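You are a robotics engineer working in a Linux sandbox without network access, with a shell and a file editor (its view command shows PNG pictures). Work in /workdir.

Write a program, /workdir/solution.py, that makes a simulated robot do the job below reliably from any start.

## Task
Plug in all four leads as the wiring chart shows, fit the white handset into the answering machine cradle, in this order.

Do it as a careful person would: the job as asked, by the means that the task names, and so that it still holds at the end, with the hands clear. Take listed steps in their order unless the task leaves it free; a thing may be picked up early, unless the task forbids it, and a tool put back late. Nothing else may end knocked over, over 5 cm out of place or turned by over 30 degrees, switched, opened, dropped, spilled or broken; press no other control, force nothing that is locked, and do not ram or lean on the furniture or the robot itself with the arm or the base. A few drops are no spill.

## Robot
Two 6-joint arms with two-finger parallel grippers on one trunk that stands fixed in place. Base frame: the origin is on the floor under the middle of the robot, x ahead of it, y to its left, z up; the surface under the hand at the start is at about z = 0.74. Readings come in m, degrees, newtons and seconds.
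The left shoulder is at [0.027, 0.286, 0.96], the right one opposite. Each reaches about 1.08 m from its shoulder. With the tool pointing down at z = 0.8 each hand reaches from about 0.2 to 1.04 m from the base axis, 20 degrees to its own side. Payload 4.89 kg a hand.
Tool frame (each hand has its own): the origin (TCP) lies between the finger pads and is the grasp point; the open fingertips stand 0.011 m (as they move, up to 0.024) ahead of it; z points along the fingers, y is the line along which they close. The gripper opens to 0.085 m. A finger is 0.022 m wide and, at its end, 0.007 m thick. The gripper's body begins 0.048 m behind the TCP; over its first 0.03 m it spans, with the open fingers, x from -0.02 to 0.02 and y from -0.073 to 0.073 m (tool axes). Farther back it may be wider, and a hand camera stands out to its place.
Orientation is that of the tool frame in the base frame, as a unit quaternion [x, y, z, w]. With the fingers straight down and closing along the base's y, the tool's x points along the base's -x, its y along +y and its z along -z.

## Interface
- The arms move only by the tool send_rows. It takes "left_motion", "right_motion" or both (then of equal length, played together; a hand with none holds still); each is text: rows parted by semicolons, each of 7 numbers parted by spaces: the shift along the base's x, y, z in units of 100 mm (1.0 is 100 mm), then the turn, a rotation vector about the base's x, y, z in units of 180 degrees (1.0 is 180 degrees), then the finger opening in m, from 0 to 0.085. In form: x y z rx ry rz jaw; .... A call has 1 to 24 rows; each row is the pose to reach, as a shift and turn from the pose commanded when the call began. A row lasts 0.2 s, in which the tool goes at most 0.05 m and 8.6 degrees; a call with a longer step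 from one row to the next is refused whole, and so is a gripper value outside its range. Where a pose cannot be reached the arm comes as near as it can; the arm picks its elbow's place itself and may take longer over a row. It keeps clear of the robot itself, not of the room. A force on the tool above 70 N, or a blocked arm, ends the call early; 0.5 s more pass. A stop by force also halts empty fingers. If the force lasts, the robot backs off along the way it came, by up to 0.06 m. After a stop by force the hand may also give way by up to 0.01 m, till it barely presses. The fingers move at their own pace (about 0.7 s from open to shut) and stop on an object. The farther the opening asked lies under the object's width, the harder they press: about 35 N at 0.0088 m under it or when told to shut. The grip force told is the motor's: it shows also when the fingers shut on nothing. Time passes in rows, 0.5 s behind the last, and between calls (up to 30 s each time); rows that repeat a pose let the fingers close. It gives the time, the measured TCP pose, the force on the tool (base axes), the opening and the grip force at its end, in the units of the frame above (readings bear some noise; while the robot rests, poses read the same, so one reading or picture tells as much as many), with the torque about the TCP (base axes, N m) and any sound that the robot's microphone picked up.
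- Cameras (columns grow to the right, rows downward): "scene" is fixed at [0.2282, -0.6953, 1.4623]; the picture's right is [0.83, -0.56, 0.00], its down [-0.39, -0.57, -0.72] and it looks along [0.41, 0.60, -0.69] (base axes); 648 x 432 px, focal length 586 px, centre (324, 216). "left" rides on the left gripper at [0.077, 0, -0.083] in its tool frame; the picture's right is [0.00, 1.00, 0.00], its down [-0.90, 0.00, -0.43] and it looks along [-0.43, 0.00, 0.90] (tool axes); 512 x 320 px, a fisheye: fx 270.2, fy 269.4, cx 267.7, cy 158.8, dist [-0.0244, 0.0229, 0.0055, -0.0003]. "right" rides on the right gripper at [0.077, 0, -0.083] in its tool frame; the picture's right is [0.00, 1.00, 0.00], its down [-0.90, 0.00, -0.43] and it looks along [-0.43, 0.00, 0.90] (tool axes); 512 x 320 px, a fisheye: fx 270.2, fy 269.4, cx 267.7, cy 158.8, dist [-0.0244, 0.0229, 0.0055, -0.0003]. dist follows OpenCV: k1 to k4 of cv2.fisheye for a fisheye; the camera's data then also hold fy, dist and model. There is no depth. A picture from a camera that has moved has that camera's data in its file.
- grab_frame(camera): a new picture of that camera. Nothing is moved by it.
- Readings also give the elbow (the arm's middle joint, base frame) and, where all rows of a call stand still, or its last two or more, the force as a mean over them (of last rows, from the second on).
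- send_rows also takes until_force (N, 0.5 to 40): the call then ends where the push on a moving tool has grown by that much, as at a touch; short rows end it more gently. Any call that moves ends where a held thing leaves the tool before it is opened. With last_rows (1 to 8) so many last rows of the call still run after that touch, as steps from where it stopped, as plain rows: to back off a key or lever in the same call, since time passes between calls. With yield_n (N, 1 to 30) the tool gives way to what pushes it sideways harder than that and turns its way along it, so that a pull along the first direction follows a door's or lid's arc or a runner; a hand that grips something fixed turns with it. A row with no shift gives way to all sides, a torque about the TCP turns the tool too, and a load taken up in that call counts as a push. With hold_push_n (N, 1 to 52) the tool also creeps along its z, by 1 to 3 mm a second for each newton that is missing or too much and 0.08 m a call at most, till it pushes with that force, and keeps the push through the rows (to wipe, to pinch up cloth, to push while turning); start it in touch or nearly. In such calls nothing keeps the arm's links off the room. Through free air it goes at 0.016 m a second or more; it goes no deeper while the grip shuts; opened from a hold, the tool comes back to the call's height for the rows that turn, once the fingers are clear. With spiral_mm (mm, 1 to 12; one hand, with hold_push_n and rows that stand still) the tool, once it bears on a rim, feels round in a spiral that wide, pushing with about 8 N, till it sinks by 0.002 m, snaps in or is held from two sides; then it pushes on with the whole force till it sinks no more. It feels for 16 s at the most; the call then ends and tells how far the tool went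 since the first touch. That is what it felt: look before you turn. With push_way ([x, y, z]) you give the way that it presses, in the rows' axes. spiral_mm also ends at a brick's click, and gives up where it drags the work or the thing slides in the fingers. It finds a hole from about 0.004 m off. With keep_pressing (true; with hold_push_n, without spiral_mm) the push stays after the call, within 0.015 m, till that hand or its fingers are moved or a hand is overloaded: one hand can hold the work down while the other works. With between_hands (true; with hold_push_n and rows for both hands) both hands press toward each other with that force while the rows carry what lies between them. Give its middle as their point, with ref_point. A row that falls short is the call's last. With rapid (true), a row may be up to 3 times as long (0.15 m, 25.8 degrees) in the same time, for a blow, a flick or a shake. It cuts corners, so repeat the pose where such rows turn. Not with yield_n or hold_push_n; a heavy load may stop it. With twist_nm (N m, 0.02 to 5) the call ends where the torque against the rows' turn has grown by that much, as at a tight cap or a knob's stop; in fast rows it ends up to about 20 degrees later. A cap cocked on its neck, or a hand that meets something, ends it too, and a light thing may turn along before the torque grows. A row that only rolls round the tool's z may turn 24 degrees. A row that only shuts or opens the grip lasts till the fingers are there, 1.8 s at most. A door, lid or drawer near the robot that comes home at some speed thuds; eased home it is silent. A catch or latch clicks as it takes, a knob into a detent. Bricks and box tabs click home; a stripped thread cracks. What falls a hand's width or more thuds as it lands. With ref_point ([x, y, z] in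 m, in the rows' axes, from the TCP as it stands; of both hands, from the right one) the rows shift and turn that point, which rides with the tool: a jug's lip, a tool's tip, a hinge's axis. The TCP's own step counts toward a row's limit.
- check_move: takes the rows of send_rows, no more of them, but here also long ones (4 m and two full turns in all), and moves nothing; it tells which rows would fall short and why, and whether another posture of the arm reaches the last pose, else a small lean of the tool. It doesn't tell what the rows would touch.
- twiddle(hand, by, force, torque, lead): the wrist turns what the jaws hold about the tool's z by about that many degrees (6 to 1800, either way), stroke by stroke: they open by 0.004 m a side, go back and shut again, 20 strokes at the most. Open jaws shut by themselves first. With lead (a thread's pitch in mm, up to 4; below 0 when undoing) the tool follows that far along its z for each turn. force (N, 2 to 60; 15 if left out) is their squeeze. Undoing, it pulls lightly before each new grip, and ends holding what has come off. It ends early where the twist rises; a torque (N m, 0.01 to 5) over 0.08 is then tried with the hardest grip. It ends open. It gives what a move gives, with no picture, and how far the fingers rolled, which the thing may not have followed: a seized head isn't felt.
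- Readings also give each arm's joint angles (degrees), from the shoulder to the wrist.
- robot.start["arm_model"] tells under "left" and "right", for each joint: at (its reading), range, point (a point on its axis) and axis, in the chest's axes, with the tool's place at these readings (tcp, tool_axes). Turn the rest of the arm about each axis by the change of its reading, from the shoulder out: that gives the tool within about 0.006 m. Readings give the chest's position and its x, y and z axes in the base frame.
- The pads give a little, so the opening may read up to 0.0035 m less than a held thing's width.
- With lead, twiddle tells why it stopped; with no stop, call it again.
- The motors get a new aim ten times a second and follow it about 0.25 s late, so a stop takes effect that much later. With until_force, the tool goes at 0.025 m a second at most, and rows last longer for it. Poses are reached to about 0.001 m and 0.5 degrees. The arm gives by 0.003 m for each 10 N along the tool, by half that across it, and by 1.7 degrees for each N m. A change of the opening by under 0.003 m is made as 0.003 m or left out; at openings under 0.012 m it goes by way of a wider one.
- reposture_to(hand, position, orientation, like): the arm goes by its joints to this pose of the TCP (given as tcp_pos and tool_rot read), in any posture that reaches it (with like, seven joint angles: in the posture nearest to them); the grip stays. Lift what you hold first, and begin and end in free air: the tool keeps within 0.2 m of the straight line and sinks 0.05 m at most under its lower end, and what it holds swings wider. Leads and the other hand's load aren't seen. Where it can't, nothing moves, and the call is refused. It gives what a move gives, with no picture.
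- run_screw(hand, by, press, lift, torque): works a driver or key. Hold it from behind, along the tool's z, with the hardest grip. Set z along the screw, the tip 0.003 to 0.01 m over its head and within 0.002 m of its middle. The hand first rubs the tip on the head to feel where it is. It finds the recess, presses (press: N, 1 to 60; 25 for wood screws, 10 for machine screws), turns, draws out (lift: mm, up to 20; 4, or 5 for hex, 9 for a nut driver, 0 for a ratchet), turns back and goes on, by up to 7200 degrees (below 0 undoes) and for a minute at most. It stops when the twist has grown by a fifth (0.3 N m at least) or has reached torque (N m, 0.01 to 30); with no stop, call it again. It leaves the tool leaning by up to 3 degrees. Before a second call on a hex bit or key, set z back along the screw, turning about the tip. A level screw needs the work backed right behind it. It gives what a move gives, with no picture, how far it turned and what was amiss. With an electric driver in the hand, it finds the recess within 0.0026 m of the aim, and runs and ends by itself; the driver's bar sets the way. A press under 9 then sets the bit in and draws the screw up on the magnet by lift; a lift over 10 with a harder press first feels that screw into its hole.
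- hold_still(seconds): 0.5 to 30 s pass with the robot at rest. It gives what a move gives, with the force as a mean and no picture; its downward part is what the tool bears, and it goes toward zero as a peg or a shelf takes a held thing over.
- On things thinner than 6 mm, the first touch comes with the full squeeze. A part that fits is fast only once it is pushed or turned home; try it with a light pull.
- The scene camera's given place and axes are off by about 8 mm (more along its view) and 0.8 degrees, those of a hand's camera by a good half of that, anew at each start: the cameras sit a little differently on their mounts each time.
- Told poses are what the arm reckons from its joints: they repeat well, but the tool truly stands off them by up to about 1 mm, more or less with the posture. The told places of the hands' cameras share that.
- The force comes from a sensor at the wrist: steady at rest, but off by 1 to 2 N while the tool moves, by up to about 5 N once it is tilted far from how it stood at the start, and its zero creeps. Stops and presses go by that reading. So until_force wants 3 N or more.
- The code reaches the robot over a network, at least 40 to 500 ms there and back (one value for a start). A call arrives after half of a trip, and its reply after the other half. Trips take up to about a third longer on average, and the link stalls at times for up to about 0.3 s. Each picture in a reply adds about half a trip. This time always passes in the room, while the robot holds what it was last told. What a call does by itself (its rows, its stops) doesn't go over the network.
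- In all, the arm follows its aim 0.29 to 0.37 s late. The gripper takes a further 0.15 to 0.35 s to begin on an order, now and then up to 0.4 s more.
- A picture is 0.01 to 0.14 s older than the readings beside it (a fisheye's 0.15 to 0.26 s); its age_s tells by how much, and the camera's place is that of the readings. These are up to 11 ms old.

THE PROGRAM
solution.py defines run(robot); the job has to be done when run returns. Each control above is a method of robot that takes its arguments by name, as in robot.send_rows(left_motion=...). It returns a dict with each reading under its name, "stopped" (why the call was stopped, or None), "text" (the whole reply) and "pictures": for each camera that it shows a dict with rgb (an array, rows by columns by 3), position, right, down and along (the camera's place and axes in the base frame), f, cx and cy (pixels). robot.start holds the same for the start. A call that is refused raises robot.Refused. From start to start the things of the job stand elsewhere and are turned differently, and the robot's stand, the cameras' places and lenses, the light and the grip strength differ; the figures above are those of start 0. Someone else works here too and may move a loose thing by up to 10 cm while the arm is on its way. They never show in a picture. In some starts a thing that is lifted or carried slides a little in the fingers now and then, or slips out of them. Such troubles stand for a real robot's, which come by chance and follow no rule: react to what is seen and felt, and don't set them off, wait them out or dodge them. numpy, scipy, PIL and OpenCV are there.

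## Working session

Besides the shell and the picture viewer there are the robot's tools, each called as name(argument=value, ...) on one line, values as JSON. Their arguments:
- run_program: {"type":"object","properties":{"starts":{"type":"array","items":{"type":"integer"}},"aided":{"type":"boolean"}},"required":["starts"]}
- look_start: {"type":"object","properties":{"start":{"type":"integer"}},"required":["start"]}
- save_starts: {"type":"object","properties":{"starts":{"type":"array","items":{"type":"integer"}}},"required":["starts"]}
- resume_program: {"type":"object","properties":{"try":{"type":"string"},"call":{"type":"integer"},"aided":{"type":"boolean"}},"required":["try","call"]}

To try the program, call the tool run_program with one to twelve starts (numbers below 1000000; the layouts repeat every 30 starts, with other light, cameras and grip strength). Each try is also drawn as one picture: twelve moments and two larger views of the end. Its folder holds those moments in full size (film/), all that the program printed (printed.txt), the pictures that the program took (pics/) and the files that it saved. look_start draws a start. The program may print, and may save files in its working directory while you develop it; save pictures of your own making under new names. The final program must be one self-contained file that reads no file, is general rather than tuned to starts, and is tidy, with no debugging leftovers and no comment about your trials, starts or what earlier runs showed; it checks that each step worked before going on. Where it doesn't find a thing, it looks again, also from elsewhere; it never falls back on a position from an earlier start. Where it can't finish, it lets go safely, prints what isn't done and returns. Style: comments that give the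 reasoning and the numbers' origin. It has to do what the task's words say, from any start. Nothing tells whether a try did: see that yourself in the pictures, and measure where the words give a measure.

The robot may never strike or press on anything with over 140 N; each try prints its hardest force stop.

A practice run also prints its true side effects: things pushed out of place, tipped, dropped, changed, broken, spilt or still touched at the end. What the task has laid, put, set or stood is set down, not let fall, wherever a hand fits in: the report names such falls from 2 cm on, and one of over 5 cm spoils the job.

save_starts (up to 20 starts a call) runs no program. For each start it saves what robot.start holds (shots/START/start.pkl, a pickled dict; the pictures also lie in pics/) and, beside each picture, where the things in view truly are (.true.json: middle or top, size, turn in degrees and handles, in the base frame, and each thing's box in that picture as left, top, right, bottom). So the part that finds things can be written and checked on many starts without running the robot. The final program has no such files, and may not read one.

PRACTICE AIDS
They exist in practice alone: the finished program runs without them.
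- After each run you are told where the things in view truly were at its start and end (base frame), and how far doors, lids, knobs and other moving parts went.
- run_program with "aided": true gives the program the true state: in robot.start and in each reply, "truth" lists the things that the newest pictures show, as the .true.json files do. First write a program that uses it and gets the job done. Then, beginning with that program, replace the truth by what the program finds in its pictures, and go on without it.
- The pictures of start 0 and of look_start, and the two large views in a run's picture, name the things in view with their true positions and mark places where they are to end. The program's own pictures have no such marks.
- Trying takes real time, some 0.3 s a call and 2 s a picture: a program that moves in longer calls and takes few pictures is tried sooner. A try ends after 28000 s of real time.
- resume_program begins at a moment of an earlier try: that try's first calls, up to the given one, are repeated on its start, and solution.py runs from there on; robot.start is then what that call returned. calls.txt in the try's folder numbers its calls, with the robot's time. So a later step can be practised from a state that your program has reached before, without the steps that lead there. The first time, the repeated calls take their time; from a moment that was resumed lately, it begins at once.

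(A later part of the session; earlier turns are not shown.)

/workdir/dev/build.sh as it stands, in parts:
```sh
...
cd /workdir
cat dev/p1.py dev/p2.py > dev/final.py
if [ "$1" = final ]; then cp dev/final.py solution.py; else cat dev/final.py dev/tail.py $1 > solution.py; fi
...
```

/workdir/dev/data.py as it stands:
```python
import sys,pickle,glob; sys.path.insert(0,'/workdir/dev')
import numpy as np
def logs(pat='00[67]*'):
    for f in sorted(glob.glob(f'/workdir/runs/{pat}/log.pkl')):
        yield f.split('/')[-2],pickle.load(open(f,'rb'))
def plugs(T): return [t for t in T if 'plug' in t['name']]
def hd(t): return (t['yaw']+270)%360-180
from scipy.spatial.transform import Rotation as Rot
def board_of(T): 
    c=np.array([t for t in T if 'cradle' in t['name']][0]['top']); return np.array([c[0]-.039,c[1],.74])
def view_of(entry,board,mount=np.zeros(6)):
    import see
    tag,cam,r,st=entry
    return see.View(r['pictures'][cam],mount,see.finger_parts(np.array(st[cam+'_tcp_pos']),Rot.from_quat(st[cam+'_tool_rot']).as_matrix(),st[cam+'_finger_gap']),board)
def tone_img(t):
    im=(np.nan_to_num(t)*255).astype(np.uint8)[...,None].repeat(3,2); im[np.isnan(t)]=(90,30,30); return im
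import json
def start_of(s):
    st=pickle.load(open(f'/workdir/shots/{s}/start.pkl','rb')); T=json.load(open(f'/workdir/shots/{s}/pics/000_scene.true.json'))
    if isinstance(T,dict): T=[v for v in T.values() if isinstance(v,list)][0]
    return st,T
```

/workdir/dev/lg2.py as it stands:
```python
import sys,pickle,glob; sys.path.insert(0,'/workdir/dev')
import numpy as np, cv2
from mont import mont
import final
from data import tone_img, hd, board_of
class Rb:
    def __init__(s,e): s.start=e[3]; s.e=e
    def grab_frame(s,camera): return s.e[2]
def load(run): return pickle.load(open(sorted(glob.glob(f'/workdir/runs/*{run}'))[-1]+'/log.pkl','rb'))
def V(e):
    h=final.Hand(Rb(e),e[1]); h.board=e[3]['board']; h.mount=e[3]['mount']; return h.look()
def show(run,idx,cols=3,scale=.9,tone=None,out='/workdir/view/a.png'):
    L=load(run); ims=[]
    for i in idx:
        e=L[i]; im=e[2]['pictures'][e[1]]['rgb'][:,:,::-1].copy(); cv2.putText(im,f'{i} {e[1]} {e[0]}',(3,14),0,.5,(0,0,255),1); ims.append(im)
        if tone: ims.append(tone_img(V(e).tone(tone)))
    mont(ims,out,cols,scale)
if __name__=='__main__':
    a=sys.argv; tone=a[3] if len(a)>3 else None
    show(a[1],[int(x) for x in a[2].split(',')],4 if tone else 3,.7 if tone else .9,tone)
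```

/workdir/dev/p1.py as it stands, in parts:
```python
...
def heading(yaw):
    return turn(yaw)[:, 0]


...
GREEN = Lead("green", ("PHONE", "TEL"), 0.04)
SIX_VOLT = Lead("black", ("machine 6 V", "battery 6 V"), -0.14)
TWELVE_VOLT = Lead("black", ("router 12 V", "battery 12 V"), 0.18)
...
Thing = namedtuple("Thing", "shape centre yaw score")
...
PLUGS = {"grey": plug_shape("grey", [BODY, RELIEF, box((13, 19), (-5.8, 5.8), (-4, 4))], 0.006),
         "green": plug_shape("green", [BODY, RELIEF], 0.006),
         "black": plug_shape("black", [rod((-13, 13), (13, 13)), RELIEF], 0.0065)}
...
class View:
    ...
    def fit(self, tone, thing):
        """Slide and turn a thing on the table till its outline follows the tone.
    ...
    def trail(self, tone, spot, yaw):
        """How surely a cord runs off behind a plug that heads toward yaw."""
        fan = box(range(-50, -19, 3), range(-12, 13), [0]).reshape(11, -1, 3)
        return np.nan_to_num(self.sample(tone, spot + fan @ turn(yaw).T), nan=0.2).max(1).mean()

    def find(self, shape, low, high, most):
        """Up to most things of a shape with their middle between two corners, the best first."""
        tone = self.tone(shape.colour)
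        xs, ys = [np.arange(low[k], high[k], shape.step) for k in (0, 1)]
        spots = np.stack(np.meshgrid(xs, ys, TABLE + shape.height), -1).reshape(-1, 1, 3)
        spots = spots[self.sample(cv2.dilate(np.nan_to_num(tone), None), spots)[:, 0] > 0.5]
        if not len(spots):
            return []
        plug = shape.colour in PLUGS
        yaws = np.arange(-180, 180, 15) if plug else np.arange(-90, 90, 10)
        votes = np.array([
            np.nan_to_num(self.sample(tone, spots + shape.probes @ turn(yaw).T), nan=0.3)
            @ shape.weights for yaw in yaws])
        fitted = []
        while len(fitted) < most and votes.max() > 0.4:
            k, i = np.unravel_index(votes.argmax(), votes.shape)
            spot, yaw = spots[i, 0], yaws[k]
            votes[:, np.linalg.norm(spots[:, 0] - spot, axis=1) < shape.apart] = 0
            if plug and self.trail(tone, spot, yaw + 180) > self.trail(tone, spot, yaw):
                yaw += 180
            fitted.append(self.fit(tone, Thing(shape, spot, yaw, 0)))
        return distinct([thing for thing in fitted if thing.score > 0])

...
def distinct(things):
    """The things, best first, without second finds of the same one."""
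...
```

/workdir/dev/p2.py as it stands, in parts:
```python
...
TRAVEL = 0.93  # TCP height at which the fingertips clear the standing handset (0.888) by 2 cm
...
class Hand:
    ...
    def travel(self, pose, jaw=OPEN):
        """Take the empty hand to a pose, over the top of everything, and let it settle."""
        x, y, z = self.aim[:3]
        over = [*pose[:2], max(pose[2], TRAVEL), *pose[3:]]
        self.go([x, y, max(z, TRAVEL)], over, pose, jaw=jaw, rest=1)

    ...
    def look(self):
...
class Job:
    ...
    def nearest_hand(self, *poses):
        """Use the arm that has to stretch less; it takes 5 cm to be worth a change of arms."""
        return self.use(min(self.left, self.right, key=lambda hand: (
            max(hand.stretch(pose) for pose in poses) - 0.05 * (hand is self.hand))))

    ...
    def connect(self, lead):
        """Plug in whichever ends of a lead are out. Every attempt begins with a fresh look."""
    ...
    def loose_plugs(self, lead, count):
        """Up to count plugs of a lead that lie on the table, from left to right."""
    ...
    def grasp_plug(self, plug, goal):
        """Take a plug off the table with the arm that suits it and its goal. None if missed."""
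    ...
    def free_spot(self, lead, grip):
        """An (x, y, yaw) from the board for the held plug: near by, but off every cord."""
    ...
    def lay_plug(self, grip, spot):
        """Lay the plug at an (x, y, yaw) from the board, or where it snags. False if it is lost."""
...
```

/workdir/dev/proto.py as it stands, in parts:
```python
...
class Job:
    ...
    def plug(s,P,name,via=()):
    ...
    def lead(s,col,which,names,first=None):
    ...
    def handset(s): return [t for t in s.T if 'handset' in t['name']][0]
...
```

```bash
cd /workdir && sed -n 1,420p dev/p2.py
```

```text
# -------------------------------------------------------------------------------------- moving

DOWN = np.diag([-1.0, 1.0, -1.0])
OPEN = 0.085
TRAVEL = 0.93  # TCP height at which the fingertips clear the standing handset (0.888) by 2 cm


def tool_axes(yaw, lean, roll):
    """At no angles the fingers point down, the camera behind them; lean tips them forward."""
    return Rotation.from_euler("ZXY", [yaw, roll, -lean], degrees=True).as_matrix() @ DOWN


class Hand:
    """One arm with its gripper and camera. A pose is x, y, z, yaw, lean, roll of the TCP."""

    def __init__(self, robot, side):
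        self.robot, self.side, self.reply = robot, side, robot.start
        self.leftward = 1 if side == "left" else -1
        self.aim, self.jaw = self.pose, OPEN  # what was last commanded
        # Each hand keeps its own place of the board, which takes up that arm's own error.
        self.mount, self.board = np.zeros(6), None

    def reading(self, name):
        return np.array(self.reply[f"{self.side}_{name}"])

    @property
    def place(self):
        return self.reading("tcp_pos")

    @property
    def axes(self):
        return Rotation.from_quat(self.reading("tool_rot")).as_matrix()

    @property
    def pose(self):
        yaw, roll, pitch = Rotation.from_matrix(self.axes @ DOWN).as_euler("ZXY", degrees=True)
        return np.r_[self.place, yaw, -pitch, roll]

    @property
    def holding(self):
        """Shut, and on something thicker than a cord (4 mm)."""
        return self.jaw == 0 and self.reading("finger_gap") > 0.008

    def stretch(self, pose):
        """From the shoulder to the wrist, which lies 0.24 m behind the TCP."""
        wrist = np.array(pose[:3]) - 0.24 * tool_axes(*pose[3:])[:, 2]
        return np.linalg.norm(wrist - [0.027, 0.286 * self.leftward, 0.96])

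    def go(self, *way, jaw=None, step=0.045, rest=0, **limits):
        """Run through poses, or places, and rest for some rows. False if that was cut short."""
        self.jaw = self.jaw if jaw is None else jaw
        rows, last = [], self.aim
        for point in way:
            goal = np.r_[point, last[len(point):]]
            # Rows stay a tenth under their limits of 0.05 m and 8.6 degrees.
            count = max(np.linalg.norm(goal[:3] - last[:3]) / step,
                        np.linalg.norm(goal[3:] - last[3:]) / 7.5)
            rows += list(np.linspace(last, goal, int(count) + 2)[1:])
            last = goal
        rows += [last] * rest
        return all(self.send(rows[k:k + 24], limits) for k in range(0, len(rows), 24))

    def send(self, rows, limits):
        back = tool_axes(*self.aim[3:]).T
        numbers = [np.r_[(row[:3] - self.aim[:3]) * 10,
                         Rotation.from_matrix(tool_axes(*row[3:]) @ back).as_rotvec() / np.pi,
                         self.jaw] for row in rows]
        motion = "; ".join(" ".join(f"{value:.5f}" for value in row) for row in numbers)
        self.reply = self.robot.send_rows(**{f"{self.side}_motion": motion}, **limits)
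        cut_short = bool(self.reply["stopped"]) or "out of reach" in self.reply["text"]
        # Rows count from the commanded pose, which isn't told. A stop leaves it where the tool
        # got to along the way; else readings scatter round it by 0.5 mm and are only averaged in.
        error = self.pose - rows[-1]
        if cut_short:
            trust = np.ptp([self.aim, *rows], axis=0) > 1e-6
        else:
            trust = 0.25 * (np.linalg.norm(self.reading("ft_force")) < 3)
        astray = np.abs(error) > [0.002, 0.002, 0.002, 1.5, 1.5, 1.5]
        self.aim = rows[-1] + error * np.where(astray, 1, trust)
        return not cut_short

    def shift(self, offset, **options):
        return self.go(self.aim[:3] + offset, **options)

    def travel(self, pose, jaw=OPEN):
        """Take the empty hand to a pose, over the top of everything, and let it settle."""
        x, y, z = self.aim[:3]
        over = [*pose[:2], max(pose[2], TRAVEL), *pose[3:]]
        self.go([x, y, max(z, TRAVEL)], over, pose, jaw=jaw, rest=1)

    def sink(self, height):
        """Feel down to a height; 4 N lies just over the sensor's error. True at a touch."""
        return not self.go([*self.aim[:2], height], step=0.004, until_force=4)

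    def squeeze(self):
        self.go(jaw=0, rest=2)
        return self.holding

    def look(self):
        # Boxes in mm round each finger and the linkage; the tips advance as they shut.
        gap = self.reading("finger_gap")
        inner, tip = gap * 500 - 2, 27 - 13 * (gap / OPEN) ** 2
        parts = [box((-13, 13), (side * inner, side * (inner + 19)), (-30, tip))
                 for side in (1, -1)] + [box((-24, 24), (-85, 85), (-80, -24))]
        picture = self.robot.grab_frame(camera=self.side)["pictures"][self.side]
        return View(picture, self.mount, [self.place + part @ self.axes.T for part in parts],
                    self.board)


# ------------------------------------------------------------------------------------- the job

# Plugs are held with the hand leaning, so that its body stays clear of the devices, and 7 mm
# behind their middle, so that the fingers stop short of the face when the plug is home.
LEAN = 15
BEHIND = 0.007
PLUG_JAW = 0.024  # 4.5 mm to spare on each side, yet narrow enough to miss a cord alongside
TIP_HEIGHT = 0.026  # of the TCP over the table when fingers so set touch it
MOST_YAW = 120  # the last joint ends at 175 degrees and the arm's own bearing takes up to 50

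# Where the handset waits, from the board: beyond the reach of the cords and the hand at work.
PARKING = np.array([-0.12, -0.46, 0.0])
CLEARING = np.array([-0.20, -0.42, 0.0])  # where there is room for it to lie along y

# twist: the hand's yaw less the plug's; height: the TCP's over the plug's middle;
# true: whether the plug sits well enough in the fingers to hit a socket.
Grip = namedtuple("Grip", "twist height true")


class Unfinished(Exception):
    """The job can't go on."""


class Job:
    def __init__(self, robot):
        self.left, self.right = Hand(robot, "left"), Hand(robot, "right")
        self.hand = None  # the one at work; the other waits beside the table
        self.board = None
        self.overview = None  # the last look over the leads
        self.plugged = set()
        self.handset_place = None
        self.cradled = False

    def work(self):
        self.find_board()
        self.calibrate(self.right, -0.10)
        self.handset_place = self.board + [-0.22, -0.33, 0]
        self.ready_handset(clear_of=-0.40)
        for _ in range(4):
            self.wire_up()  # a handset that got away may have struck a plug, so check each time
            handset = self.ready_handset(clear_of=-0.33)
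            self.cradled = handset is not None and self.cradle(handset)
            if self.cradled:
                return

    def left_undone(self):
        return ([f"no plug is home in {name}" for name in SOCKETS if name not in self.plugged]
                + ["the handset is not in its cradle"] * (not self.cradled))

    def use(self, hand):
        if hand is not self.hand:
            self.retire(self.right if hand is self.left else self.left)
            self.hand = hand
        return hand

    def retire(self, hand):
        """Out of the other arm's way; a hand that still holds something first sets it down."""
        if hand.holding:
            hand.sink(TABLE)
            hand.go(jaw=min(hand.reading("finger_gap") + 0.015, OPEN), rest=2)
        hand.go([*hand.aim[:2], max(hand.aim[2], 1.0)], [0.33, 0.48 * hand.leftward, 1.1, 0, 0, 0])

    def nearest_hand(self, *poses):
        """Use the arm that has to stretch less; it takes 5 cm to be worth a change of arms."""
        return self.use(min(self.left, self.right, key=lambda hand: (
            max(hand.stretch(pose) for pose in poses) - 0.05 * (hand is self.hand))))

    # The board

    def find_board(self):
        """Find the blue router from high up, then the sockets from near by."""
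        hand = self.use(self.left)
        for x, y in (0.62, 0.2), (0.52, 0.1), (0.72, 0.3), (0.65, -0.05), (0.55, 0.4):
            hand.travel([x, y, 1.08, 0, 30, 0])
            for router in hand.look().find(ROUTER, (0.45, -0.4), (1.15, 0.7), 1):
                if router.score > 0.5:
                    self.board = router.centre - ROUTER_MIDDLE
                    self.calibrate(hand, 0.24)
                    return
        raise Unfinished("the router is nowhere to be seen")

    def calibrate(self, hand, y):
        """See the sockets round y from poses that differ in distance and in all three angles."""
        self.use(hand)
        views = []
        for back in 0, 0.03, -0.03:
            for dx, dy, z, *angles in ((-0.20, 0.03, 0.95, 0, 35, 15),
                                       (-0.10, 0.10, TRAVEL, -35, 20, 0),
                                       (-0.13, 0, TRAVEL, 0, 20, 0),
                                       (-0.10, -0.10, TRAVEL, 35, 20, 0),
                                       (-0.04, 0, TRAVEL, 0, 8, 0),
                                       (-0.08, -0.03, 1.0, 0, 10, -15)):
                hand.travel([*(self.board[:2] + [dx - back, y + dy]), z, *angles])
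                views.append(hand.look())
            hand.squeeze()
            views.append(hand.look())
            # The seam is taken on the fingers' near side, 11 mm from the TCP.
            found = adjust(views, hand.place + hand.axes @ [0.011, 0, 0], self.board)
            if found is not None:
                hand.mount, hand.board = found
                self.board = hand.board
                return
        raise Unfinished("the sockets can't be made out")

    def empty_sockets(self, names):
        """Those of the named sockets that show their opening; one look covers half the board."""
        empty = set()
        for y in 0.26, -0.11:
            half = [name for name in names if abs(SOCKETS[name][0] - y) < 0.15]
            if half:
                pose = [*(self.board[:2] + [-0.12, y]), 0.95, 0, 15, 0]
                hand = self.nearest_hand(pose)
                hand.travel(pose)
                view = hand.look()
                empty |= {name for name in half if view.socket(hand.board, name, 0.003) is not None}
        return empty

    # The leads

    def wire_up(self):
        """The 12 V lead only just spans its sockets, across two other cords, so it goes last."""
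        for _ in range(3):
            self.connect(GREY)
            if not self.plugged & {*GREEN.sockets, *TWELVE_VOLT.sockets}:
                self.make_room_for_green()
            for lead in GREEN, SIX_VOLT, TWELVE_VOLT:
                self.connect(lead)
            self.plugged -= self.empty_sockets(self.plugged)
            if len(self.plugged) == len(SOCKETS):
                return

    def make_room_for_green(self):
        """The 12 V lead lies before PHONE: draw its right plug back, lest green pins it down."""
        for _ in range(3):
            plugs = self.loose_plugs(TWELVE_VOLT, 2)
            if len(plugs) < 2 or plugs[1].centre[0] < self.board[0] - 0.2:
                return
            spot = [-0.225, max(0.19, plugs[1].centre[1] - self.board[1]), -20]
            grip = self.grasp_plug(plugs[1], self.board + [*spot[:2], 0])
            if grip and self.lay_plug(grip, spot):
                return

    def connect(self, lead):
        """Plug in whichever ends of a lead are out. Every attempt begins with a fresh look."""
        nudges = {name: cycle([0, 0, 0.0015, -0.0015]) for name in lead.sockets}
        for _ in range(9):
            sockets = [name for name in lead.sockets if name not in self.plugged]
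            if not sockets:
                return
            plugs = self.loose_plugs(lead, len(sockets))
            if len(plugs) < len(sockets):
                # A plug that isn't on the table may hang half way in its socket.
                empty = self.empty_sockets(sockets)
                if hanging := [name for name in sockets if name not in empty]:
                    self.press_home(lead, hanging[0])
                    continue
            if not plugs:
                return
            plug, socket, via = self.next_end(lead, plugs, sockets)
            grip = self.grasp_plug(plug, socket_place(self.board, socket))
            if grip is None:
                continue
            # At 0.83 the plug passes 1 cm over the cords that are plugged in.
            if not (grip.true and self.carry_plug(grip, via, 0.80)
                    and self.carry_plug(grip, [(-0.058, SOCKETS[socket][0], 0)], 0.83)
                    and self.insert(grip, socket, next(nudges[socket]))):
                self.lay_plug(grip, self.free_spot(lead, grip))

    def next_end(self, lead, plugs, sockets):
        """Which plug goes to which socket next, and by way of which (x, y, yaw) from the board."""
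        if lead is TWELVE_VOLT and lead.sockets[1] in sockets:
            # Drawn along the table's near edge, the cord trails clear of the other cords and
            # leaves its second plug in the open.
            plug = min(plugs, key=lambda plug: plug.centre[:2].sum())
            return plug, lead.sockets[1], [(-0.24, y, -45) for y in (0.1, -0.22)
                                           if y + 0.12 < plug.centre[1] - self.board[1]]
        if len(sockets) == 1:
            return plugs[0], sockets[0], []
        # First the end that moves away from the other, so that its cord doesn't bury that one.
        left, right = [socket_place(self.board, name)[1] for name in sockets]
        first = 0 if left - plugs[-1].centre[1] > plugs[0].centre[1] - right else -1
        return plugs[first], sockets[first], []

    def loose_plugs(self, lead, count):
        """Up to count plugs of a lead that lie on the table, from left to right."""
        def own(plugs):
            plugs = sorted(plugs, key=lambda plug: -plug.centre[1])
            if lead is SIX_VOLT:  # the 12 V lead has been drawn off to the left of y = 0.12
                return [plug for plug in plugs if plug.centre[1] < self.board[1] + 0.12][-count:]
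            return plugs[:count]

        seen = []
        # From 0.15 m before the board the camera sees the strip in front of it clear of the
        # fingers, and well enough to 0.25 m on each side. From nearer it sees behind cords.
        for x, dy in (-0.15, 0), (-0.15, -0.2), (-0.15, 0.2), (-0.06, 0.08), (-0.06, -0.08):
            y = lead.home + dy
            pose = [*(self.board[:2] + [x, y]), 1.0, 0, 0, 0]
            hand = self.nearest_hand(pose)
            hand.travel(pose)
            view = hand.look()
            if dy == 0:
                self.overview = view
            seen = distinct(seen + view.find(PLUGS[lead.colour], self.board + [-0.30, y - 0.25, 0],
                                             self.board + [-0.022, y + 0.25, 0], 6))
            # A plug in the open scores over 0.75; bends and crossings of cords stay under 0.7.
            plugs = own(plug for plug in seen if plug.score > 0.72)
            if len(plugs) == count:
                return plugs
        # One with a cord across it scores less; the close look before the grasp will tell.
        for least in np.arange(0.68, 0.5, -0.02):
            if len(plugs) < count:
                plugs = own(plug for plug in seen if plug.score > least)
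        return plugs

    def grasp_yaw(self, plug):
        """The hand's yaw for a plug, and the half turn, if any, by which it takes it backward."""
        # Below the devices' tops the hand reaches 58 mm sideways and its camera 120 mm back.
        yaws = np.radians(np.arange(MOST_YAW + 1))
        ahead = np.maximum(0.058 * np.sin(yaws) + 0.008, 0.03 * np.sin(yaws) - 0.12 * np.cos(yaws))
        most = max(np.sum(ahead < self.board[0] - plug.centre[0]) - 1, 0)
        twist = min(0, -180, 180, key=lambda twist: max(abs(plug.yaw + twist) - most, 0))
        return np.clip(plug.yaw + twist, -most, most), twist

    def look_again(self, plug, within):
        """The plug as the hand sees it now, or None if it isn't there."""
        plugs = self.hand.look().find(plug.shape, plug.centre - within, plug.centre + within, 2)
        return plugs[0] if plugs and plugs[0].score > 0.6 else None

    def grasp_plug(self, plug, goal):
        """Take a plug off the table with the arm that suits it and its goal. None if missed."""
        yaw, _ = self.grasp_yaw(plug)
        above = [*(plug.centre + 0.03 * heading(yaw))[:2], 0.895, yaw, 10, 0]
        hand = self.nearest_hand(above, [*goal[:2], 0.85, 0, LEAN, 0])
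        hand.travel(above, PLUG_JAW)
        plug = self.look_again(plug, 0.03)  # from nearly straight above: right along its axis
        if plug is None:
            return None
        yaw, twist = self.grasp_yaw(plug)
        skew = abs(plug.yaw + twist - yaw)  # a plug taken askew turns into line as the jaws shut
        jaw = PLUG_JAW + 0.03 * np.sin(np.radians(skew))
        tcp = np.r_[(plug.centre - BEHIND * heading(yaw) * (twist == 0))[:2], TABLE + TIP_HEIGHT]
        way_in = tool_axes(yaw, LEAN, 0)[:, 2]
        hand.go([*(tcp - 0.065 * way_in), yaw, LEAN, 0], jaw=jaw, rest=1)
        # From in line with the fingers: right sideways. The two looks differ along the plug if
        # it rides on a cord, by 0.6 of its rise, and by far more if it has been moved.
        near = self.look_again(plug, 0.03)
        along, aside, _ = (near.centre - plug.centre) @ turn(yaw) if near else (0.005, 0, 0)
        if np.hypot(along, aside) > 0.015:
            return None
        tcp += aside * heading(yaw + 90)
        hand.go(tcp - 0.065 * way_in)
        if hand.go(tcp - 0.003 * way_in, step=0.005, until_force=4):
            hand.sink(tcp[2] - 0.004)
        rise = hand.place[2] - tcp[2]
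        hand.shift(0.0015 * UP)  # lest the fingers, which advance as they shut, rub on the table
        if not hand.squeeze():
            hand.go(jaw=PLUG_JAW, rest=2)
            return None
        true = (twist == 0 and skew < 10 and abs(along) < 0.0045 and rise < 0.0025
                and abs(hand.reading("finger_gap") - width(plug.shape)) < 0.0018)
        return Grip(twist, hand.place[2] - plug.centre[2], true)

    def carry_plug(self, grip, spots, height):
        """Carry the plug over (x, y, yaw) from the board. False if it snagged or got away."""
        hand = self.hand
        way = [[*(hand.board[:2] + [x, y]), height, np.clip(yaw + grip.twist, -110, 110), LEAN, 0]
               for x, y, yaw in spots]
        # A dragged cord pulls with a few newtons; more means it is caught or at its end.
        return hand.go([*hand.aim[:2], height], *way, step=0.02, until_force=12) and hand.holding

    def free_spot(self, lead, grip):
        """An (x, y, yaw) from the board for the held plug: near by, but off every cord."""
        nearest = -100 if grip.twist else -60  # mm; a hand turned round needs room for its camera
        grid = box(range(-280, -20, 2), range(-400, 560, 2), [2]).reshape(130, -1, 3)
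        cords = np.max([self.overview.sample(self.overview.tone(colour), self.board + grid)
                        for colour in PLUGS], 0)
        room = 0.002 * cv2.distanceTransform((cords < 0.3).astype(np.uint8), cv2.DIST_L2, 3)
        room = cv2.erode(room, np.ones((17, 1)))  # all along the plug
        # The cord is sure to reach any place toward the middle between its sockets.
        middle = [-0.08, np.mean([SOCKETS[name][0] for name in lead.sockets]), 0]
        cost = (np.linalg.norm(self.board + grid - [*self.hand.place[:2], TABLE], axis=-1)
                + 0.7 * np.linalg.norm(grid - middle, axis=-1)
                + 10 * np.maximum(0.028 - room, 0) + (grid[..., 0] > nearest / 1000))
        return *grid.reshape(-1, 3)[cost.argmin(), :2], 0

    def lay_plug(self, grip, spot):
        """Lay the plug at an (x, y, yaw) from the board, or where it snags. False if it is lost."""
        hand = self.hand
        if hand.holding:
            self.carry_plug(grip, [spot], max(hand.aim[2], 0.795))
        held = hand.holding
        if held:
            hand.sink(TABLE + TIP_HEIGHT - 0.004)
            hand.shift(0.001 * UP)
        hand.go(jaw=PLUG_JAW + 0.004, rest=2)
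        return held

    def insert(self, grip, socket, nudge):
        """Bring the held plug before its socket, sight that between the fingers, and push."""
        hand = self.hand
        home = socket_place(hand.board, socket) + [-0.013 - BEHIND, 0, grip.height + nudge]
        hand.go(home - [0.032, 0, 0], step=0.02, rest=1)  # the tip is 12 mm long at most
        seen = hand.look().socket(hand.board, socket, 0.003, rim=0.001)
        if seen is not None:
            home[1] = seen[1]
        hand.go(home - [0.018, 0, 0])
        return hand.holding and self.push(socket, home)

    def push(self, socket, home):
        """Push till the plug snaps in and let go, or back it out again."""
```

```bash
cd /workdir && sed -n 420,642p dev/p2.py; cat dev/tail.py
```

```text
        """Push till the plug snaps in and let go, or back it out again."""
        hand = self.hand
        for force in 8, 30, 40:
            # Aim past home by what the arm and the pads give under that force.
            hand.go(home + [0.008 + 0.0005 * force, 0, 0], step=0.004, until_force=force)
            if "snap" in hand.reply["text"]:
                self.plugged.add(socket)
                hand.go(jaw=PLUG_JAW + 0.004, rest=2)
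                hand.shift([-0.012, 0, 0.05], step=0.01, until_force=8)
                return True
            if not hand.holding:
                break
        hand.go(home - [0.035, 0, 0], step=0.01)
        return False

    def press_home(self, lead, socket):
        """Take hold of a plug that hangs in its socket and push it on, or else lay it down."""
        home = socket_place(self.board, socket) + [-0.013 - BEHIND, 0, 0.019]
        above = [*(home + [-0.022, 0, 0.06]), 0, LEAN, 0]
        hand = self.nearest_hand(above)
        hand.travel(above, PLUG_JAW)
        hand.go(home - [0.006, 0, 0], step=0.005, until_force=4)
        if not (hand.squeeze() and self.push(socket, home - [0.003, 0, 0])):
            grip = Grip(0, 0.019, False)
            self.lay_plug(grip, self.free_spot(lead, grip))

    # The handset

    def spot_handset(self, place):
        """The likeliest handset in a look from above a place, or None."""
        hand = self.use(self.right)
        hand.travel([place[0] + 0.055, place[1], 1.0, 0, 0, 0])  # the camera rides 77 mm behind
        view = hand.look()
        finds = [thing for shape in (STANDING, FLAT, ON_EDGE)
                 for thing in view.find(shape, place - 0.22, place + 0.22, 2)]
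        return max((thing for thing in finds if thing.score > 0.5),
                   key=lambda thing: thing.score, default=None)

    def find_handset(self):
        """Seen from aside a standing handset can pass for a lying one: two looks have to agree."""
        # The camera sees from 3 cm behind such a place to some 20 cm ahead and aside.
        lookouts = [(-0.25, -0.42), (-0.08, -0.38), (-0.12, -0.15), (-0.25, -0.15), (0.05, -0.42),
                    (-0.22, 0.1), (-0.22, 0.3)]
        for place in [self.handset_place] + [self.board + [x, y, 0] for x, y in lookouts]:
            last = self.spot_handset(place)
            for _ in range(3):
                handset = last and self.spot_handset(last.centre)
                if (handset and handset.shape is last.shape
                        and np.linalg.norm(handset.centre - last.centre) < 0.006):
                    return handset
                last = handset
        return None

    def ready_handset(self, clear_of):
        """Have the handset stand right of y = clear_of, keypad to the robot, and return it."""
        hand = self.right
        for _ in range(8):
            handset = self.find_handset()
            if handset is None:
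                return None
            if handset.shape is not STANDING:
                self.stand_up(handset)
                continue
            self.handset_place = handset.centre
            # Face its nearer broad side: if that shows no display, the other one has it.
            yaw = (handset.yaw + 90) % 180 - 90
            hand.travel([*(handset.centre - 0.025 * heading(yaw))[:2], TRAVEL, yaw, 25, 0])
            view = hand.look()
            if not self.still_there(view, handset):
                continue
            if view.shows_display(handset.centre, turn(yaw, roll=180)):
                self.lay_over(handset._replace(yaw=yaw))
            elif not view.shows_display(handset.centre, turn(yaw)):
                self.park(handset._replace(yaw=wrap(yaw + 180)))
            elif abs(yaw) > 50 or handset.centre[1] - self.board[1] > clear_of:
                self.park(handset._replace(yaw=yaw))
            else:
                return handset._replace(yaw=yaw)
        return None

    @staticmethod
    def still_there(view, handset):
        """False where the view shows that the handset has been moved."""
        now = view.fit(view.tone("white"), handset)
        return not (now.score < 0.4 or np.linalg.norm(now.centre - handset.centre) > 0.008)

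    def grasp_handset(self, pose, span):
        """Come down on the handset from above and shut on a span of it."""
        hand = self.right
        hand.go([*pose[:2], hand.aim[2], *pose[3:]], jaw=min(span + 0.026, OPEN))
        if (hand.go(pose, step=0.01, until_force=4) and hand.squeeze()
                and abs(hand.reading("finger_gap") - span) < 0.004):
            return True
        hand.go(jaw=min(span + 0.026, OPEN), rest=2)
        return False

    def move_handset(self, pose, span, *way):
        """Grasp the handset at a pose, carry it along a way, and lower it till the table bears it."""
        if self.grasp_handset(pose, span):
            self.right.go(*way, step=0.03)
            self.set_down()

    def set_down(self):
        hand = self.right
        if hand.holding:
            hand.sink(TABLE + 0.01)
            self.handset_place = hand.place
        hand.go(jaw=OPEN, rest=2)

    def park(self, handset):
        """Stand the handset at its parking place with the keypad to the robot."""
        hand = self.right
        # Grip the pair of sides that keeps the wrist within a quarter turn before and after.
        quarters = min(range(-2, 3), key=lambda k: max(abs(handset.yaw - 90 * k), abs(90 * k)))
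        x, y, _ = handset.centre
        pose = [x, y, 0.870, handset.yaw - 90 * quarters, 0, 0]  # the pads just below its top
        hand.travel([x, y, TRAVEL, *pose[3:]])
        if self.still_there(hand.look(), handset):
            # Lifted by 2 cm it passes over plugs, but has to go round the board.
            clear = min(x, self.board[0] - 0.07) if y - self.board[1] > -0.35 else x
            self.move_handset(pose, 0.028 if quarters % 2 else 0.048, [x, y, 0.89], [clear, y, 0.89],
                              [*(self.board + PARKING)[:2], 0.89, -90 * quarters, 0, 0])

    def stand_up(self, handset):
        """Lay a fallen handset along y in the open, then raise it by its top end."""
        hand, span = self.right, width(handset.shape)
        x, y, z = handset.centre
        yaw = (handset.yaw + 90) % 180 - 90
        hand.travel([x, y, TRAVEL, yaw, 0, 0])
        view = hand.look()
        # Its top is the end with the display or, if that is hidden, the end that fell outward.
        top = max(yaw, yaw + 180, key=lambda top: (
            view.shows_display(handset.centre, turn(top, -90)),
            heading(top) @ (handset.centre - self.handset_place)))
        low = max(z, TABLE + 0.023)  # the fingertips stay off the table
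        side, clearing = np.copysign(90, yaw), self.board + CLEARING
        self.move_handset([x, y, low, yaw, 0, 0], span, [x, y, 0.83], [clearing[0], y, 0.83],
                          [*clearing[:2], 0.83, side, 0, 0], [*clearing[:2], low + 0.02])
        top = wrap(top + side - yaw)
        laid = handset._replace(centre=np.r_[clearing[:2], z], yaw=top)
        hand.travel([*(clearing + 0.04 * heading(top))[:2], TRAVEL, top, 0, 0])
        if self.still_there(hand.look(), laid):
            # A quarter turn of the hand, from leaning back to leaning forward, brings it upright.
            x, y, _ = clearing + 0.055 * heading(top)
            self.move_handset([x, y, low, top, -50, 0], span, [x, y, 0.915],
                              [*(self.board + PARKING)[:2], 0.915, 0, 40, 0])

    def lay_over(self, handset):
        """Lay a handset that stands on its head on its back, where its display tells its ends."""
        x, y, _ = handset.centre - 0.009 * heading(handset.yaw)
        over = self.board + CLEARING + 0.055 * heading(90)
        self.move_handset([x, y, 0.870, handset.yaw, 40, 0], 0.048, [x, y, 0.915],
                          [*over[:2], 0.915, 90, -50, 0], [*over[:2], 0.79])

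    def cradle(self, handset):
        """Carry the standing handset to the cradle and seat it. True if it stays there."""
        hand = self.right
        # With the hand leaning by 25 degrees its camera sees the whole keypad.
        pose = [*(handset.centre - 0.005 * heading(handset.yaw))[:2], 0.872, handset.yaw, 25, 0]
        if not self.grasp_handset(pose, 0.048):
            return False
        # The fingers have centred it. From here on its keys tell how it slides between them.
        aside = heading(hand.pose[3] + 90)
        centre = handset.centre + aside * ((hand.place - handset.centre) @ aside)
        reference = hand.look(), centre, turn(hand.pose[3])
        held = (centre - hand.place) @ hand.axes, hand.axes.T @ reference[2]
        floor = hand.board + CRADLE_FLOOR

        def locate():
            """The middle of the handset's foot and its pitch, or None if it isn't recognised."""
            centre, axes, match = hand.look().follow_front(
                reference, hand.place + hand.axes @ held[0], hand.axes @ held[1])
            foot = centre - STANDING.height * axes[:, 2]
            return (foot, np.degrees(np.arcsin(axes[2, 0]))) if match > 0.75 else None

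        def steer(goal):
            """Bring the foot to a goal with the handset upright. False if that can't be seen."""
            for _ in range(4):
                if not (seen := hand.holding and locate()):
                    return False
                foot, pitch = seen
                if np.abs(foot - goal)[[0, 2]].max() < 0.0012 and abs(pitch) < 1.5:
                    break
                x, _, z = goal + turn(0, -pitch) @ (hand.place - foot)
                hand.go([x, goal[1], z, 0, hand.pose[4] - pitch, 0], step=0.02, rest=1)
            return True

        def seated():
            seen = locate()
            return bool(seen) and np.abs(seen[0] - floor).max() < 0.005 and abs(seen[1]) < 6

        hover = floor + (CRADLE_DEPTH + 0.018) * UP
        height = pose[2] - TABLE + hover[2]
        hand.go([*pose[:2], height], [self.board[0] - 0.06, floor[1], height, 0, 25, 0],
                step=0.03, rest=1)
        for nudge in 0, 0.002, -0.002:
            if not steer(hover + [nudge, 0, 0]):
                break
            hand.sink(hand.aim[2] - 0.055)
            hand.shift(-0.02 * UP, step=0.004, until_force=15)  # home against the contacts
            if seated():
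                hand.go(jaw=OPEN, rest=2)
                stays = seated()
                hand.shift([-0.04, 0, 0.07])
                return stays
            hand.shift(0.03 * UP, step=0.01, rest=1)
        if hand.holding:  # back to the table, for a fresh grip
            goal = self.board + PARKING
            hand.go([*hand.aim[:2], height + 0.02], [*goal[:2], height + 0.02], [*goal[:2], 0.92])
        self.set_down()
        return False


def run(robot):
    job = Job(robot)
    try:
        job.work()
    except (Unfinished, robot.Refused) as reason:
        print(f"Stopped: {reason}")
    for hand in job.left, job.right:
        job.retire(hand)
    undone = job.left_undone()
    print("Not done: " + "; ".join(undone) if undone else "All leads and the handset are in.")


# ---- development only
import sys as _sys, time as _time, pickle as _pickle, traceback as _tb
np.set_printoptions(precision=4, suppress=True, linewidth=220)
_LOG = []; _TXT = []; _J = {}
def _say(*a): _TXT.append(' '.join(str(x) for x in a))
def _fmt(x):
    if isinstance(x, Thing):
        b = _J['job'].board if _J['job'].board is not None else np.zeros(3)
        n = {id(STANDING): 'stand', id(FLAT): 'flat', id(ON_EDGE): 'edge'}.get(id(x.shape), x.shape.colour)
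        return f"{n}({x.centre[0]-b[0]:.4f},{x.centre[1]-b[1]:.4f},{x.yaw:.0f},s{x.score:.2f})"
    if isinstance(x, Grip): return f"Grip(tw{x.twist},h{x.height:.4f},{x.true})"
    if isinstance(x, Lead): return x.sockets[0]
    if isinstance(x, Shape): return x.colour
    if isinstance(x, Hand): return x.side
    if isinstance(x, View): return 'view'
    if isinstance(x, (list, tuple)): return '[' + ','.join(_fmt(y) for y in x) + ']'
    if isinstance(x, np.ndarray): return str(np.round(x, 4).tolist()) if x.size < 10 and x.ndim == 1 else f'pitch{np.degrees(np.arcsin(x[2,0])):.1f}' if x.shape == (3, 3) else 'arr'
    if isinstance(x, float): return f'{x:.4g}'
    return str(x)
def _trace(cls, name, pre=True):
    f = getattr(cls, name)
    def g(self, *a, **k):
        if pre: _say('>>', name, _fmt(a))
        r = f(self, *a, **k); _say('<<', name, _fmt(r)); _J.setdefault('n', {}); _J['n'][name] = _J['n'].get(name, 0) + 1
        return r
    setattr(cls, name, g)
for _n in 'calibrate empty_sockets make_room_for_green connect loose_plugs grasp_plug lay_plug insert press_home find_handset ready_handset grasp_handset park stand_up lay_over cradle'.split(): _trace(Job, _n)
for _n in 'look_again spot_handset carry_plug next_end free_spot'.split(): _trace(Job, _n, False)
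for _n in 'find follow_front shows_display'.split(): _trace(View, _n, False)
_init = Job.__init__
def _init2(self, robot): _J['job'] = self; _init(self, robot)
Job.__init__ = _init2
class _Proxy:
    def __init__(s, r):
        s.r = r; s.start = {k: v for k, v in r.start.items() if k != 'truth'}; s.Refused = r.Refused; s.last = s.start; s.n = 0; s.ev = []
        s.T = r.start.get('truth'); s.dump()
    def dump(s):
        if not s.T: return
        c = [t for t in s.T if 'cradle' in t['name']]
        if c: s.b = np.array(c[0]['top']) - [.039, 0, 0]
        if hasattr(s, 'b'):
            t = '      T ' + ' '.join(f"{t['name'][:3] if 'green' not in t['name'] else 'grn'}({t['centre'][0]-s.b[0]:.3f},{t['centre'][1]-s.b[1]:.3f},{t['centre'][2]:.3f},{(t['yaw']+270)%360-180:.0f},{t['tilt']})" for t in s.T if 'plug' in t['name'] or 'handset' in t['name'])
            old = getattr(s, 'old', '').split(); s.old = t
            new = [w for w in t.split() if w not in old]
            if new: _say('      T', *new)
    def who(s):
        f = _sys._getframe(2)
        while f and (f.f_code.co_name in ('look', 'go', 'send', 'shift', 'travel', 'sink', 'squeeze', '<genexpr>', 'g')): f = f.f_back
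        return f.f_code.co_name
    def send_rows(s, **k):
        r = s.r.send_rows(**k); s.last = r; s.n += 1
        h = 'left' if 'left_motion' in k else 'right'; b = _J['job'].board if _J['job'].board is not None else np.zeros(3)
        extra = [l.replace("the force on the tool changed by as much as was asked", "FORCE").split('; the commanded')[0][:140] for l in r['text'].split('\n') if not l.startswith(('left_', 'right_', 'chest', 'clock', 'left j', 'right j'))]
        for e in extra:
            if 'FORCE' not in e and 'snap' not in e and 'truth' not in e: s.ev.append(f"{s.n}:{s.who()}:{e[:70]}")
        yaw, roll, pitch = Rotation.from_matrix(Rotation.from_quat(r[h + '_tool_rot']).as_matrix() @ DOWN).as_euler("ZXY", degrees=True)
        _say(f"    c{s.n} t{r['clock']} {h[0]} {s.who()}", np.array(r[h + '_tcp_pos']) - [b[0], b[1], 0], f'{yaw:.0f} {-pitch:.0f}', 'F', r[h + '_ft_force'], 'gap', r[h + '_finger_gap'], extra or '')
        return {a: v for a, v in r.items() if a != 'truth'}
    def grab_frame(s, camera):
        r = s.r.grab_frame(camera=camera); s.n += 1; h = getattr(_J['job'], camera)
        _say(f'    c{s.n} pic{len(_LOG)} {s.who()}')
        _LOG.append((s.who(), camera, r, {**{k: v for k, v in s.last.items() if k != 'pictures'}, 'mount': h.mount, 'board': h.board}))
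        s.T = r.get('truth'); s.dump()
        return {a: v for a, v in r.items() if a != 'truth'}
_run = run
def run(robot):
    t = _time.time(); p = _Proxy(robot)
    try: _run(p)
    except Exception: print(_tb.format_exc()[-900:]); _say(_tb.format_exc())
    finally:
        j = _J['job']
        _say('boards', j.left.board, j.right.board, getattr(p, 'b', None), j.left.mount, j.right.mount)
        _pickle.dump(_LOG, open('log.pkl', 'wb')); open('trace.txt', 'w').write('\n'.join(_TXT) + '\n')
        n = _J.get('n', {})
        print(f"real {_time.time()-t:.0f} cpu {_time.process_time():.0f} sim {p.last['clock']} pics {len(_LOG)}", {k: n.get(k, 0) for k in ('grasp_plug', 'insert', 'lay_plug', 'park', 'cradle')}, p.ev[:6])
```

```bash
cd /workdir && cp dev/p1.py dev/p1_v1.py && cp dev/p2.py dev/p2_v1.py && python - <<'EOF'
import re
p1=open('dev/p1.py').read(); p2=open('dev/p2.py').read()
def rep(s,a,b):
    assert s.count(a)==1,(s.count(a),a)
    return s.replace(a,b)
p1=rep(p1,'''            fitted.append(self.fit(tone, Thing(shape, spot, yaw, 0)))
''','''            thing = self.fit(tone, Thing(shape, spot, yaw, 0))
            # What has a plug's outline but no cord is something else, like the handset's display.
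            doubt = 2 * max(0.6 - self.trail(tone, thing.centre, thing.yaw), 0) * plug
            fitted.append(thing._replace(score=thing.score - doubt))
''')
p2=rep(p2,'''        self.plugged = set()
''','''        self.mistaken = []  # places where a close look showed no plug after all
        self.plugged = set()
''')
p2=rep(p2,'''            for lead in GREEN, SIX_VOLT, TWELVE_VOLT:
                self.connect(lead)
''','''            self.connect(GREEN)
            if self.connect(SIX_VOLT):  # else its loose plug could pass for one of the 12 V lead
                self.connect(TWELVE_VOLT)
''')
p2=rep(p2,'''            if len(plugs) < 2 or plugs[1].centre[0] < self.board[0] - 0.2:
                return
            spot = [-0.225, max(0.19, plugs[1].centre[1] - self.board[1]), -20]
            grip = self.grasp_plug(plugs[1], self.board + [*spot[:2], 0])
''','''            if not plugs or plugs[-1].centre[0] < self.board[0] - 0.2:
                return
            spot = [-0.225, max(0.19, plugs[-1].centre[1] - self.board[1]), -20]
            grip = self.grasp_plug(plugs[-1], self.board + [*spot[:2], 0])
''')
p2=rep(p2,'''        """Plug in whichever ends of a lead are out. Every attempt begins with a fresh look."""
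''','''        """Plug in whichever ends of a lead are out, each try from a fresh look. True if done."""
''')
p2=rep(p2,'''            if not sockets:
                return
''','''            if not sockets:
                break
''')
p2=rep(p2,'''            if not plugs:
                return
            plug, socket, via''','''            if not plugs:
                break
            plug, socket, via''')
p2=rep(p2,'''                self.lay_plug(grip, self.free_spot(lead, grip))

    def next_end''','''                self.lay_plug(grip, self.free_spot(lead, grip))
        return self.plugged >= set(lead.sockets)

    def next_end''')
a=p2.index('    def loose_plugs'); b=p2.index('    def grasp_yaw')
p2=p2[:a]+'''    def loose_plugs(self, lead, count):
        """Up to count plugs of a lead that lie on the table, from left to right."""
        # The black leads differ only in length: while both are loose, their places tell them
        # apart. Right of y = -0.42 there is nothing but the handset.
        rightmost, leftmost = -0.42, 0.72
        if lead is SIX_VOLT:
            leftmost = 0.12
        elif lead is TWELVE_VOLT and not self.plugged >= set(SIX_VOLT.sockets):
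            rightmost = 0.03

        def own(least):
            plugs = [plug for plug in seen if plug.score > least + 0.25 * any(
                np.linalg.norm(plug.centre - place) < 0.012 for place in self.mistaken)]
            plugs.sort(key=lambda plug: -plug.centre[1])
            return plugs[-count:] if lead is SIX_VOLT else plugs[:count]

        seen = []
        # From 0.15 m before the board the camera sees the strip in front of it clear of the
        # fingers, and well enough to 0.25 m on each side. From nearer it sees behind cords.
        for x, dy in ((-0.15, 0), (-0.15, -0.2), (-0.22, 0), (-0.15, 0.2), (-0.06, 0.08),
                      (-0.06, -0.08)):
            y = lead.home + dy
            pose = [*(self.board[:2] + [x, y]), 1.0, 0, 0, 0]
            hand = self.nearest_hand(pose)
            hand.travel(pose)
            view = hand.look()
            if (x, dy) == (-0.15, 0):
                self.overview = view
            seen = distinct(seen + view.find(
                PLUGS[lead.colour], self.board + [-0.30, max(y - 0.25, rightmost), 0],
                self.board + [-0.022, min(y + 0.25, leftmost), 0], 6))
            # A plug in the open scores over 0.75; bends and crossings of cords stay under 0.7.
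            if len(own(0.72)) == count:
                break
        # One with a cord across it scores less; the close look before the grasp will tell.
        return max((own(least) for least in np.arange(0.72, 0.5, -0.02)), key=len)

'''+p2[b:]
p2=rep(p2,'''        above = [*(plug.centre + 0.03 * heading(yaw))[:2], 0.895, yaw, 10, 0]
''','''        above = [*(plug.centre + 0.03 * heading(yaw))[:2], TRAVEL, yaw, 10, 0]
''')
p2=rep(p2,'''        return plugs[0] if plugs and plugs[0].score > 0.6 else None
''','''        return plugs[0] if plugs and plugs[0].score > 0.6 else None
''')
open('dev/p1.py','w').write(p1); open('dev/p2.py','w').write(p2)
EOF
sed -n 1,60p dev/tfp.py; cat dev/ins.py
```

```text
import sys; sys.path.insert(0,'/workdir/dev')
from lg2 import *; from final import *; from data import plugs
import collections
S=collections.defaultdict(list); ims=[]
for d in sorted(glob.glob('/workdir/runs/'+sys.argv[1]+'*')):
    L=load(d.split('/')[-1]); n=0
    for i,e in enumerate(L):
        if e[0]!='loose_plugs': continue
        n+=1
        if n>11: break
        v=V(e); y=v.place[1]-v.board[1]
        for col in PLUGS:
            P=[t for t in plugs(e[2]['truth']) if col in t['name'] and t['centre'][2]<.775 and abs(t['centre'][1]-v.place[1])<.24]
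            if not P and col!='black': continue
            tone=v.tone(col); F=v.find(PLUGS[col],v.board+[-.3,y-.25,0],v.board+[-.022,y+.25,0],6)
            for f in F:
                if f.score<.5: continue
                allp=[t for t in plugs(e[2]['truth']) if col in t['name']]
                ok=any(np.linalg.norm(f.centre[:2]-t['centre'][:2])<.012 and abs(wrap(f.yaw-hd(t)))<25 for t in allp)
                S[col,ok].append((round(float(f.score),2),round(float(v.trail(tone,f.centre,f.yaw)),2),d[-2:],i))
            for t in P:
                sc=max([f.score for f in F if np.linalg.norm(f.centre[:2]-t['centre'][:2])<.012],default=0)
                if sc<.72:
                    u=v.pixel(np.array(t['centre'])); im=cv2.getRectSubPix(v.rgb[:,:,::-1].copy(),(80,80),tuple(u)); im=cv2.resize(im,None,fx=2.2,fy=2.2); cv2.putText(im,f'{d[-2:]} {i} {sc:.2f}',(3,14),0,.5,(0,0,255),1); ims.append(im)
for k in sorted(S):
    a=S[k]; print(k,len(a),sorted(a,key=lambda r:r[1])[:6] if k[1] else sorted(a)[::-1][:22])
mont(ims[:40],'/workdir/view/a.png',8,1)
import sys,re,glob,pickle; sys.path.insert(0,'/workdir/dev')
from data import *; import final as F
np.set_printoptions(precision=1,suppress=True,linewidth=200)
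A=[]
for d in sorted(glob.glob('/workdir/runs/'+sys.argv[1]+'*')):
    L=pickle.load(open(d+'/log.pkl','rb')); tr=open(d+'/trace.txt').read()
    for m in re.finditer(r'>> insert \[Grip\((\w+),h([\d.]+),\w+\),([^,]*),([^\]]*)\]\n(.*?)<< insert (\w+)',tr,re.S):
        col,h,sock,nudge,body,ok=m.groups(); i=int(re.search(r'pic(\d+)',body).group(1)); tag,cam,r,st=L[i]
        if 'truth' not in r: continue
        p=np.array(st[cam+'_tcp_pos']); t=min(plugs(r['truth']),key=lambda t:np.linalg.norm(np.array(t['centre'])-p+[0,0,.02]))
        q=re.findall(r'c\d+ t[\d.]+ . insert \[([^\]]*)\]',body)[-1]; q=np.array(q.split(),float)
        o=np.array(t['centre'])-p; z=q[2]+o[2]-.788
        row=[o[0]*1000,o[1]*1000,(o[2]+float(h))*1000,z*1000,(st['board'][2]-.74)*1000,hd(t),t['tilt']-90,len(re.findall('push .*(FORCE|snap)',body))]
        A.append(row+[' V' in sock,ok=='True'])
        if ok!='True' or len(sys.argv)>2: print(d[-8:],cam,sock,ok,np.array(row))
A=np.array(A); print('x y dz_inhand z_at_socket boardz yaw tilt pushes')
for k in 0,1: a=A[(A[:,-2]==k)&(A[:,-1]==1)][:,:-2]; print(k,len(a),a.mean(0),a.std(0),a.min(0),a.max(0))
```

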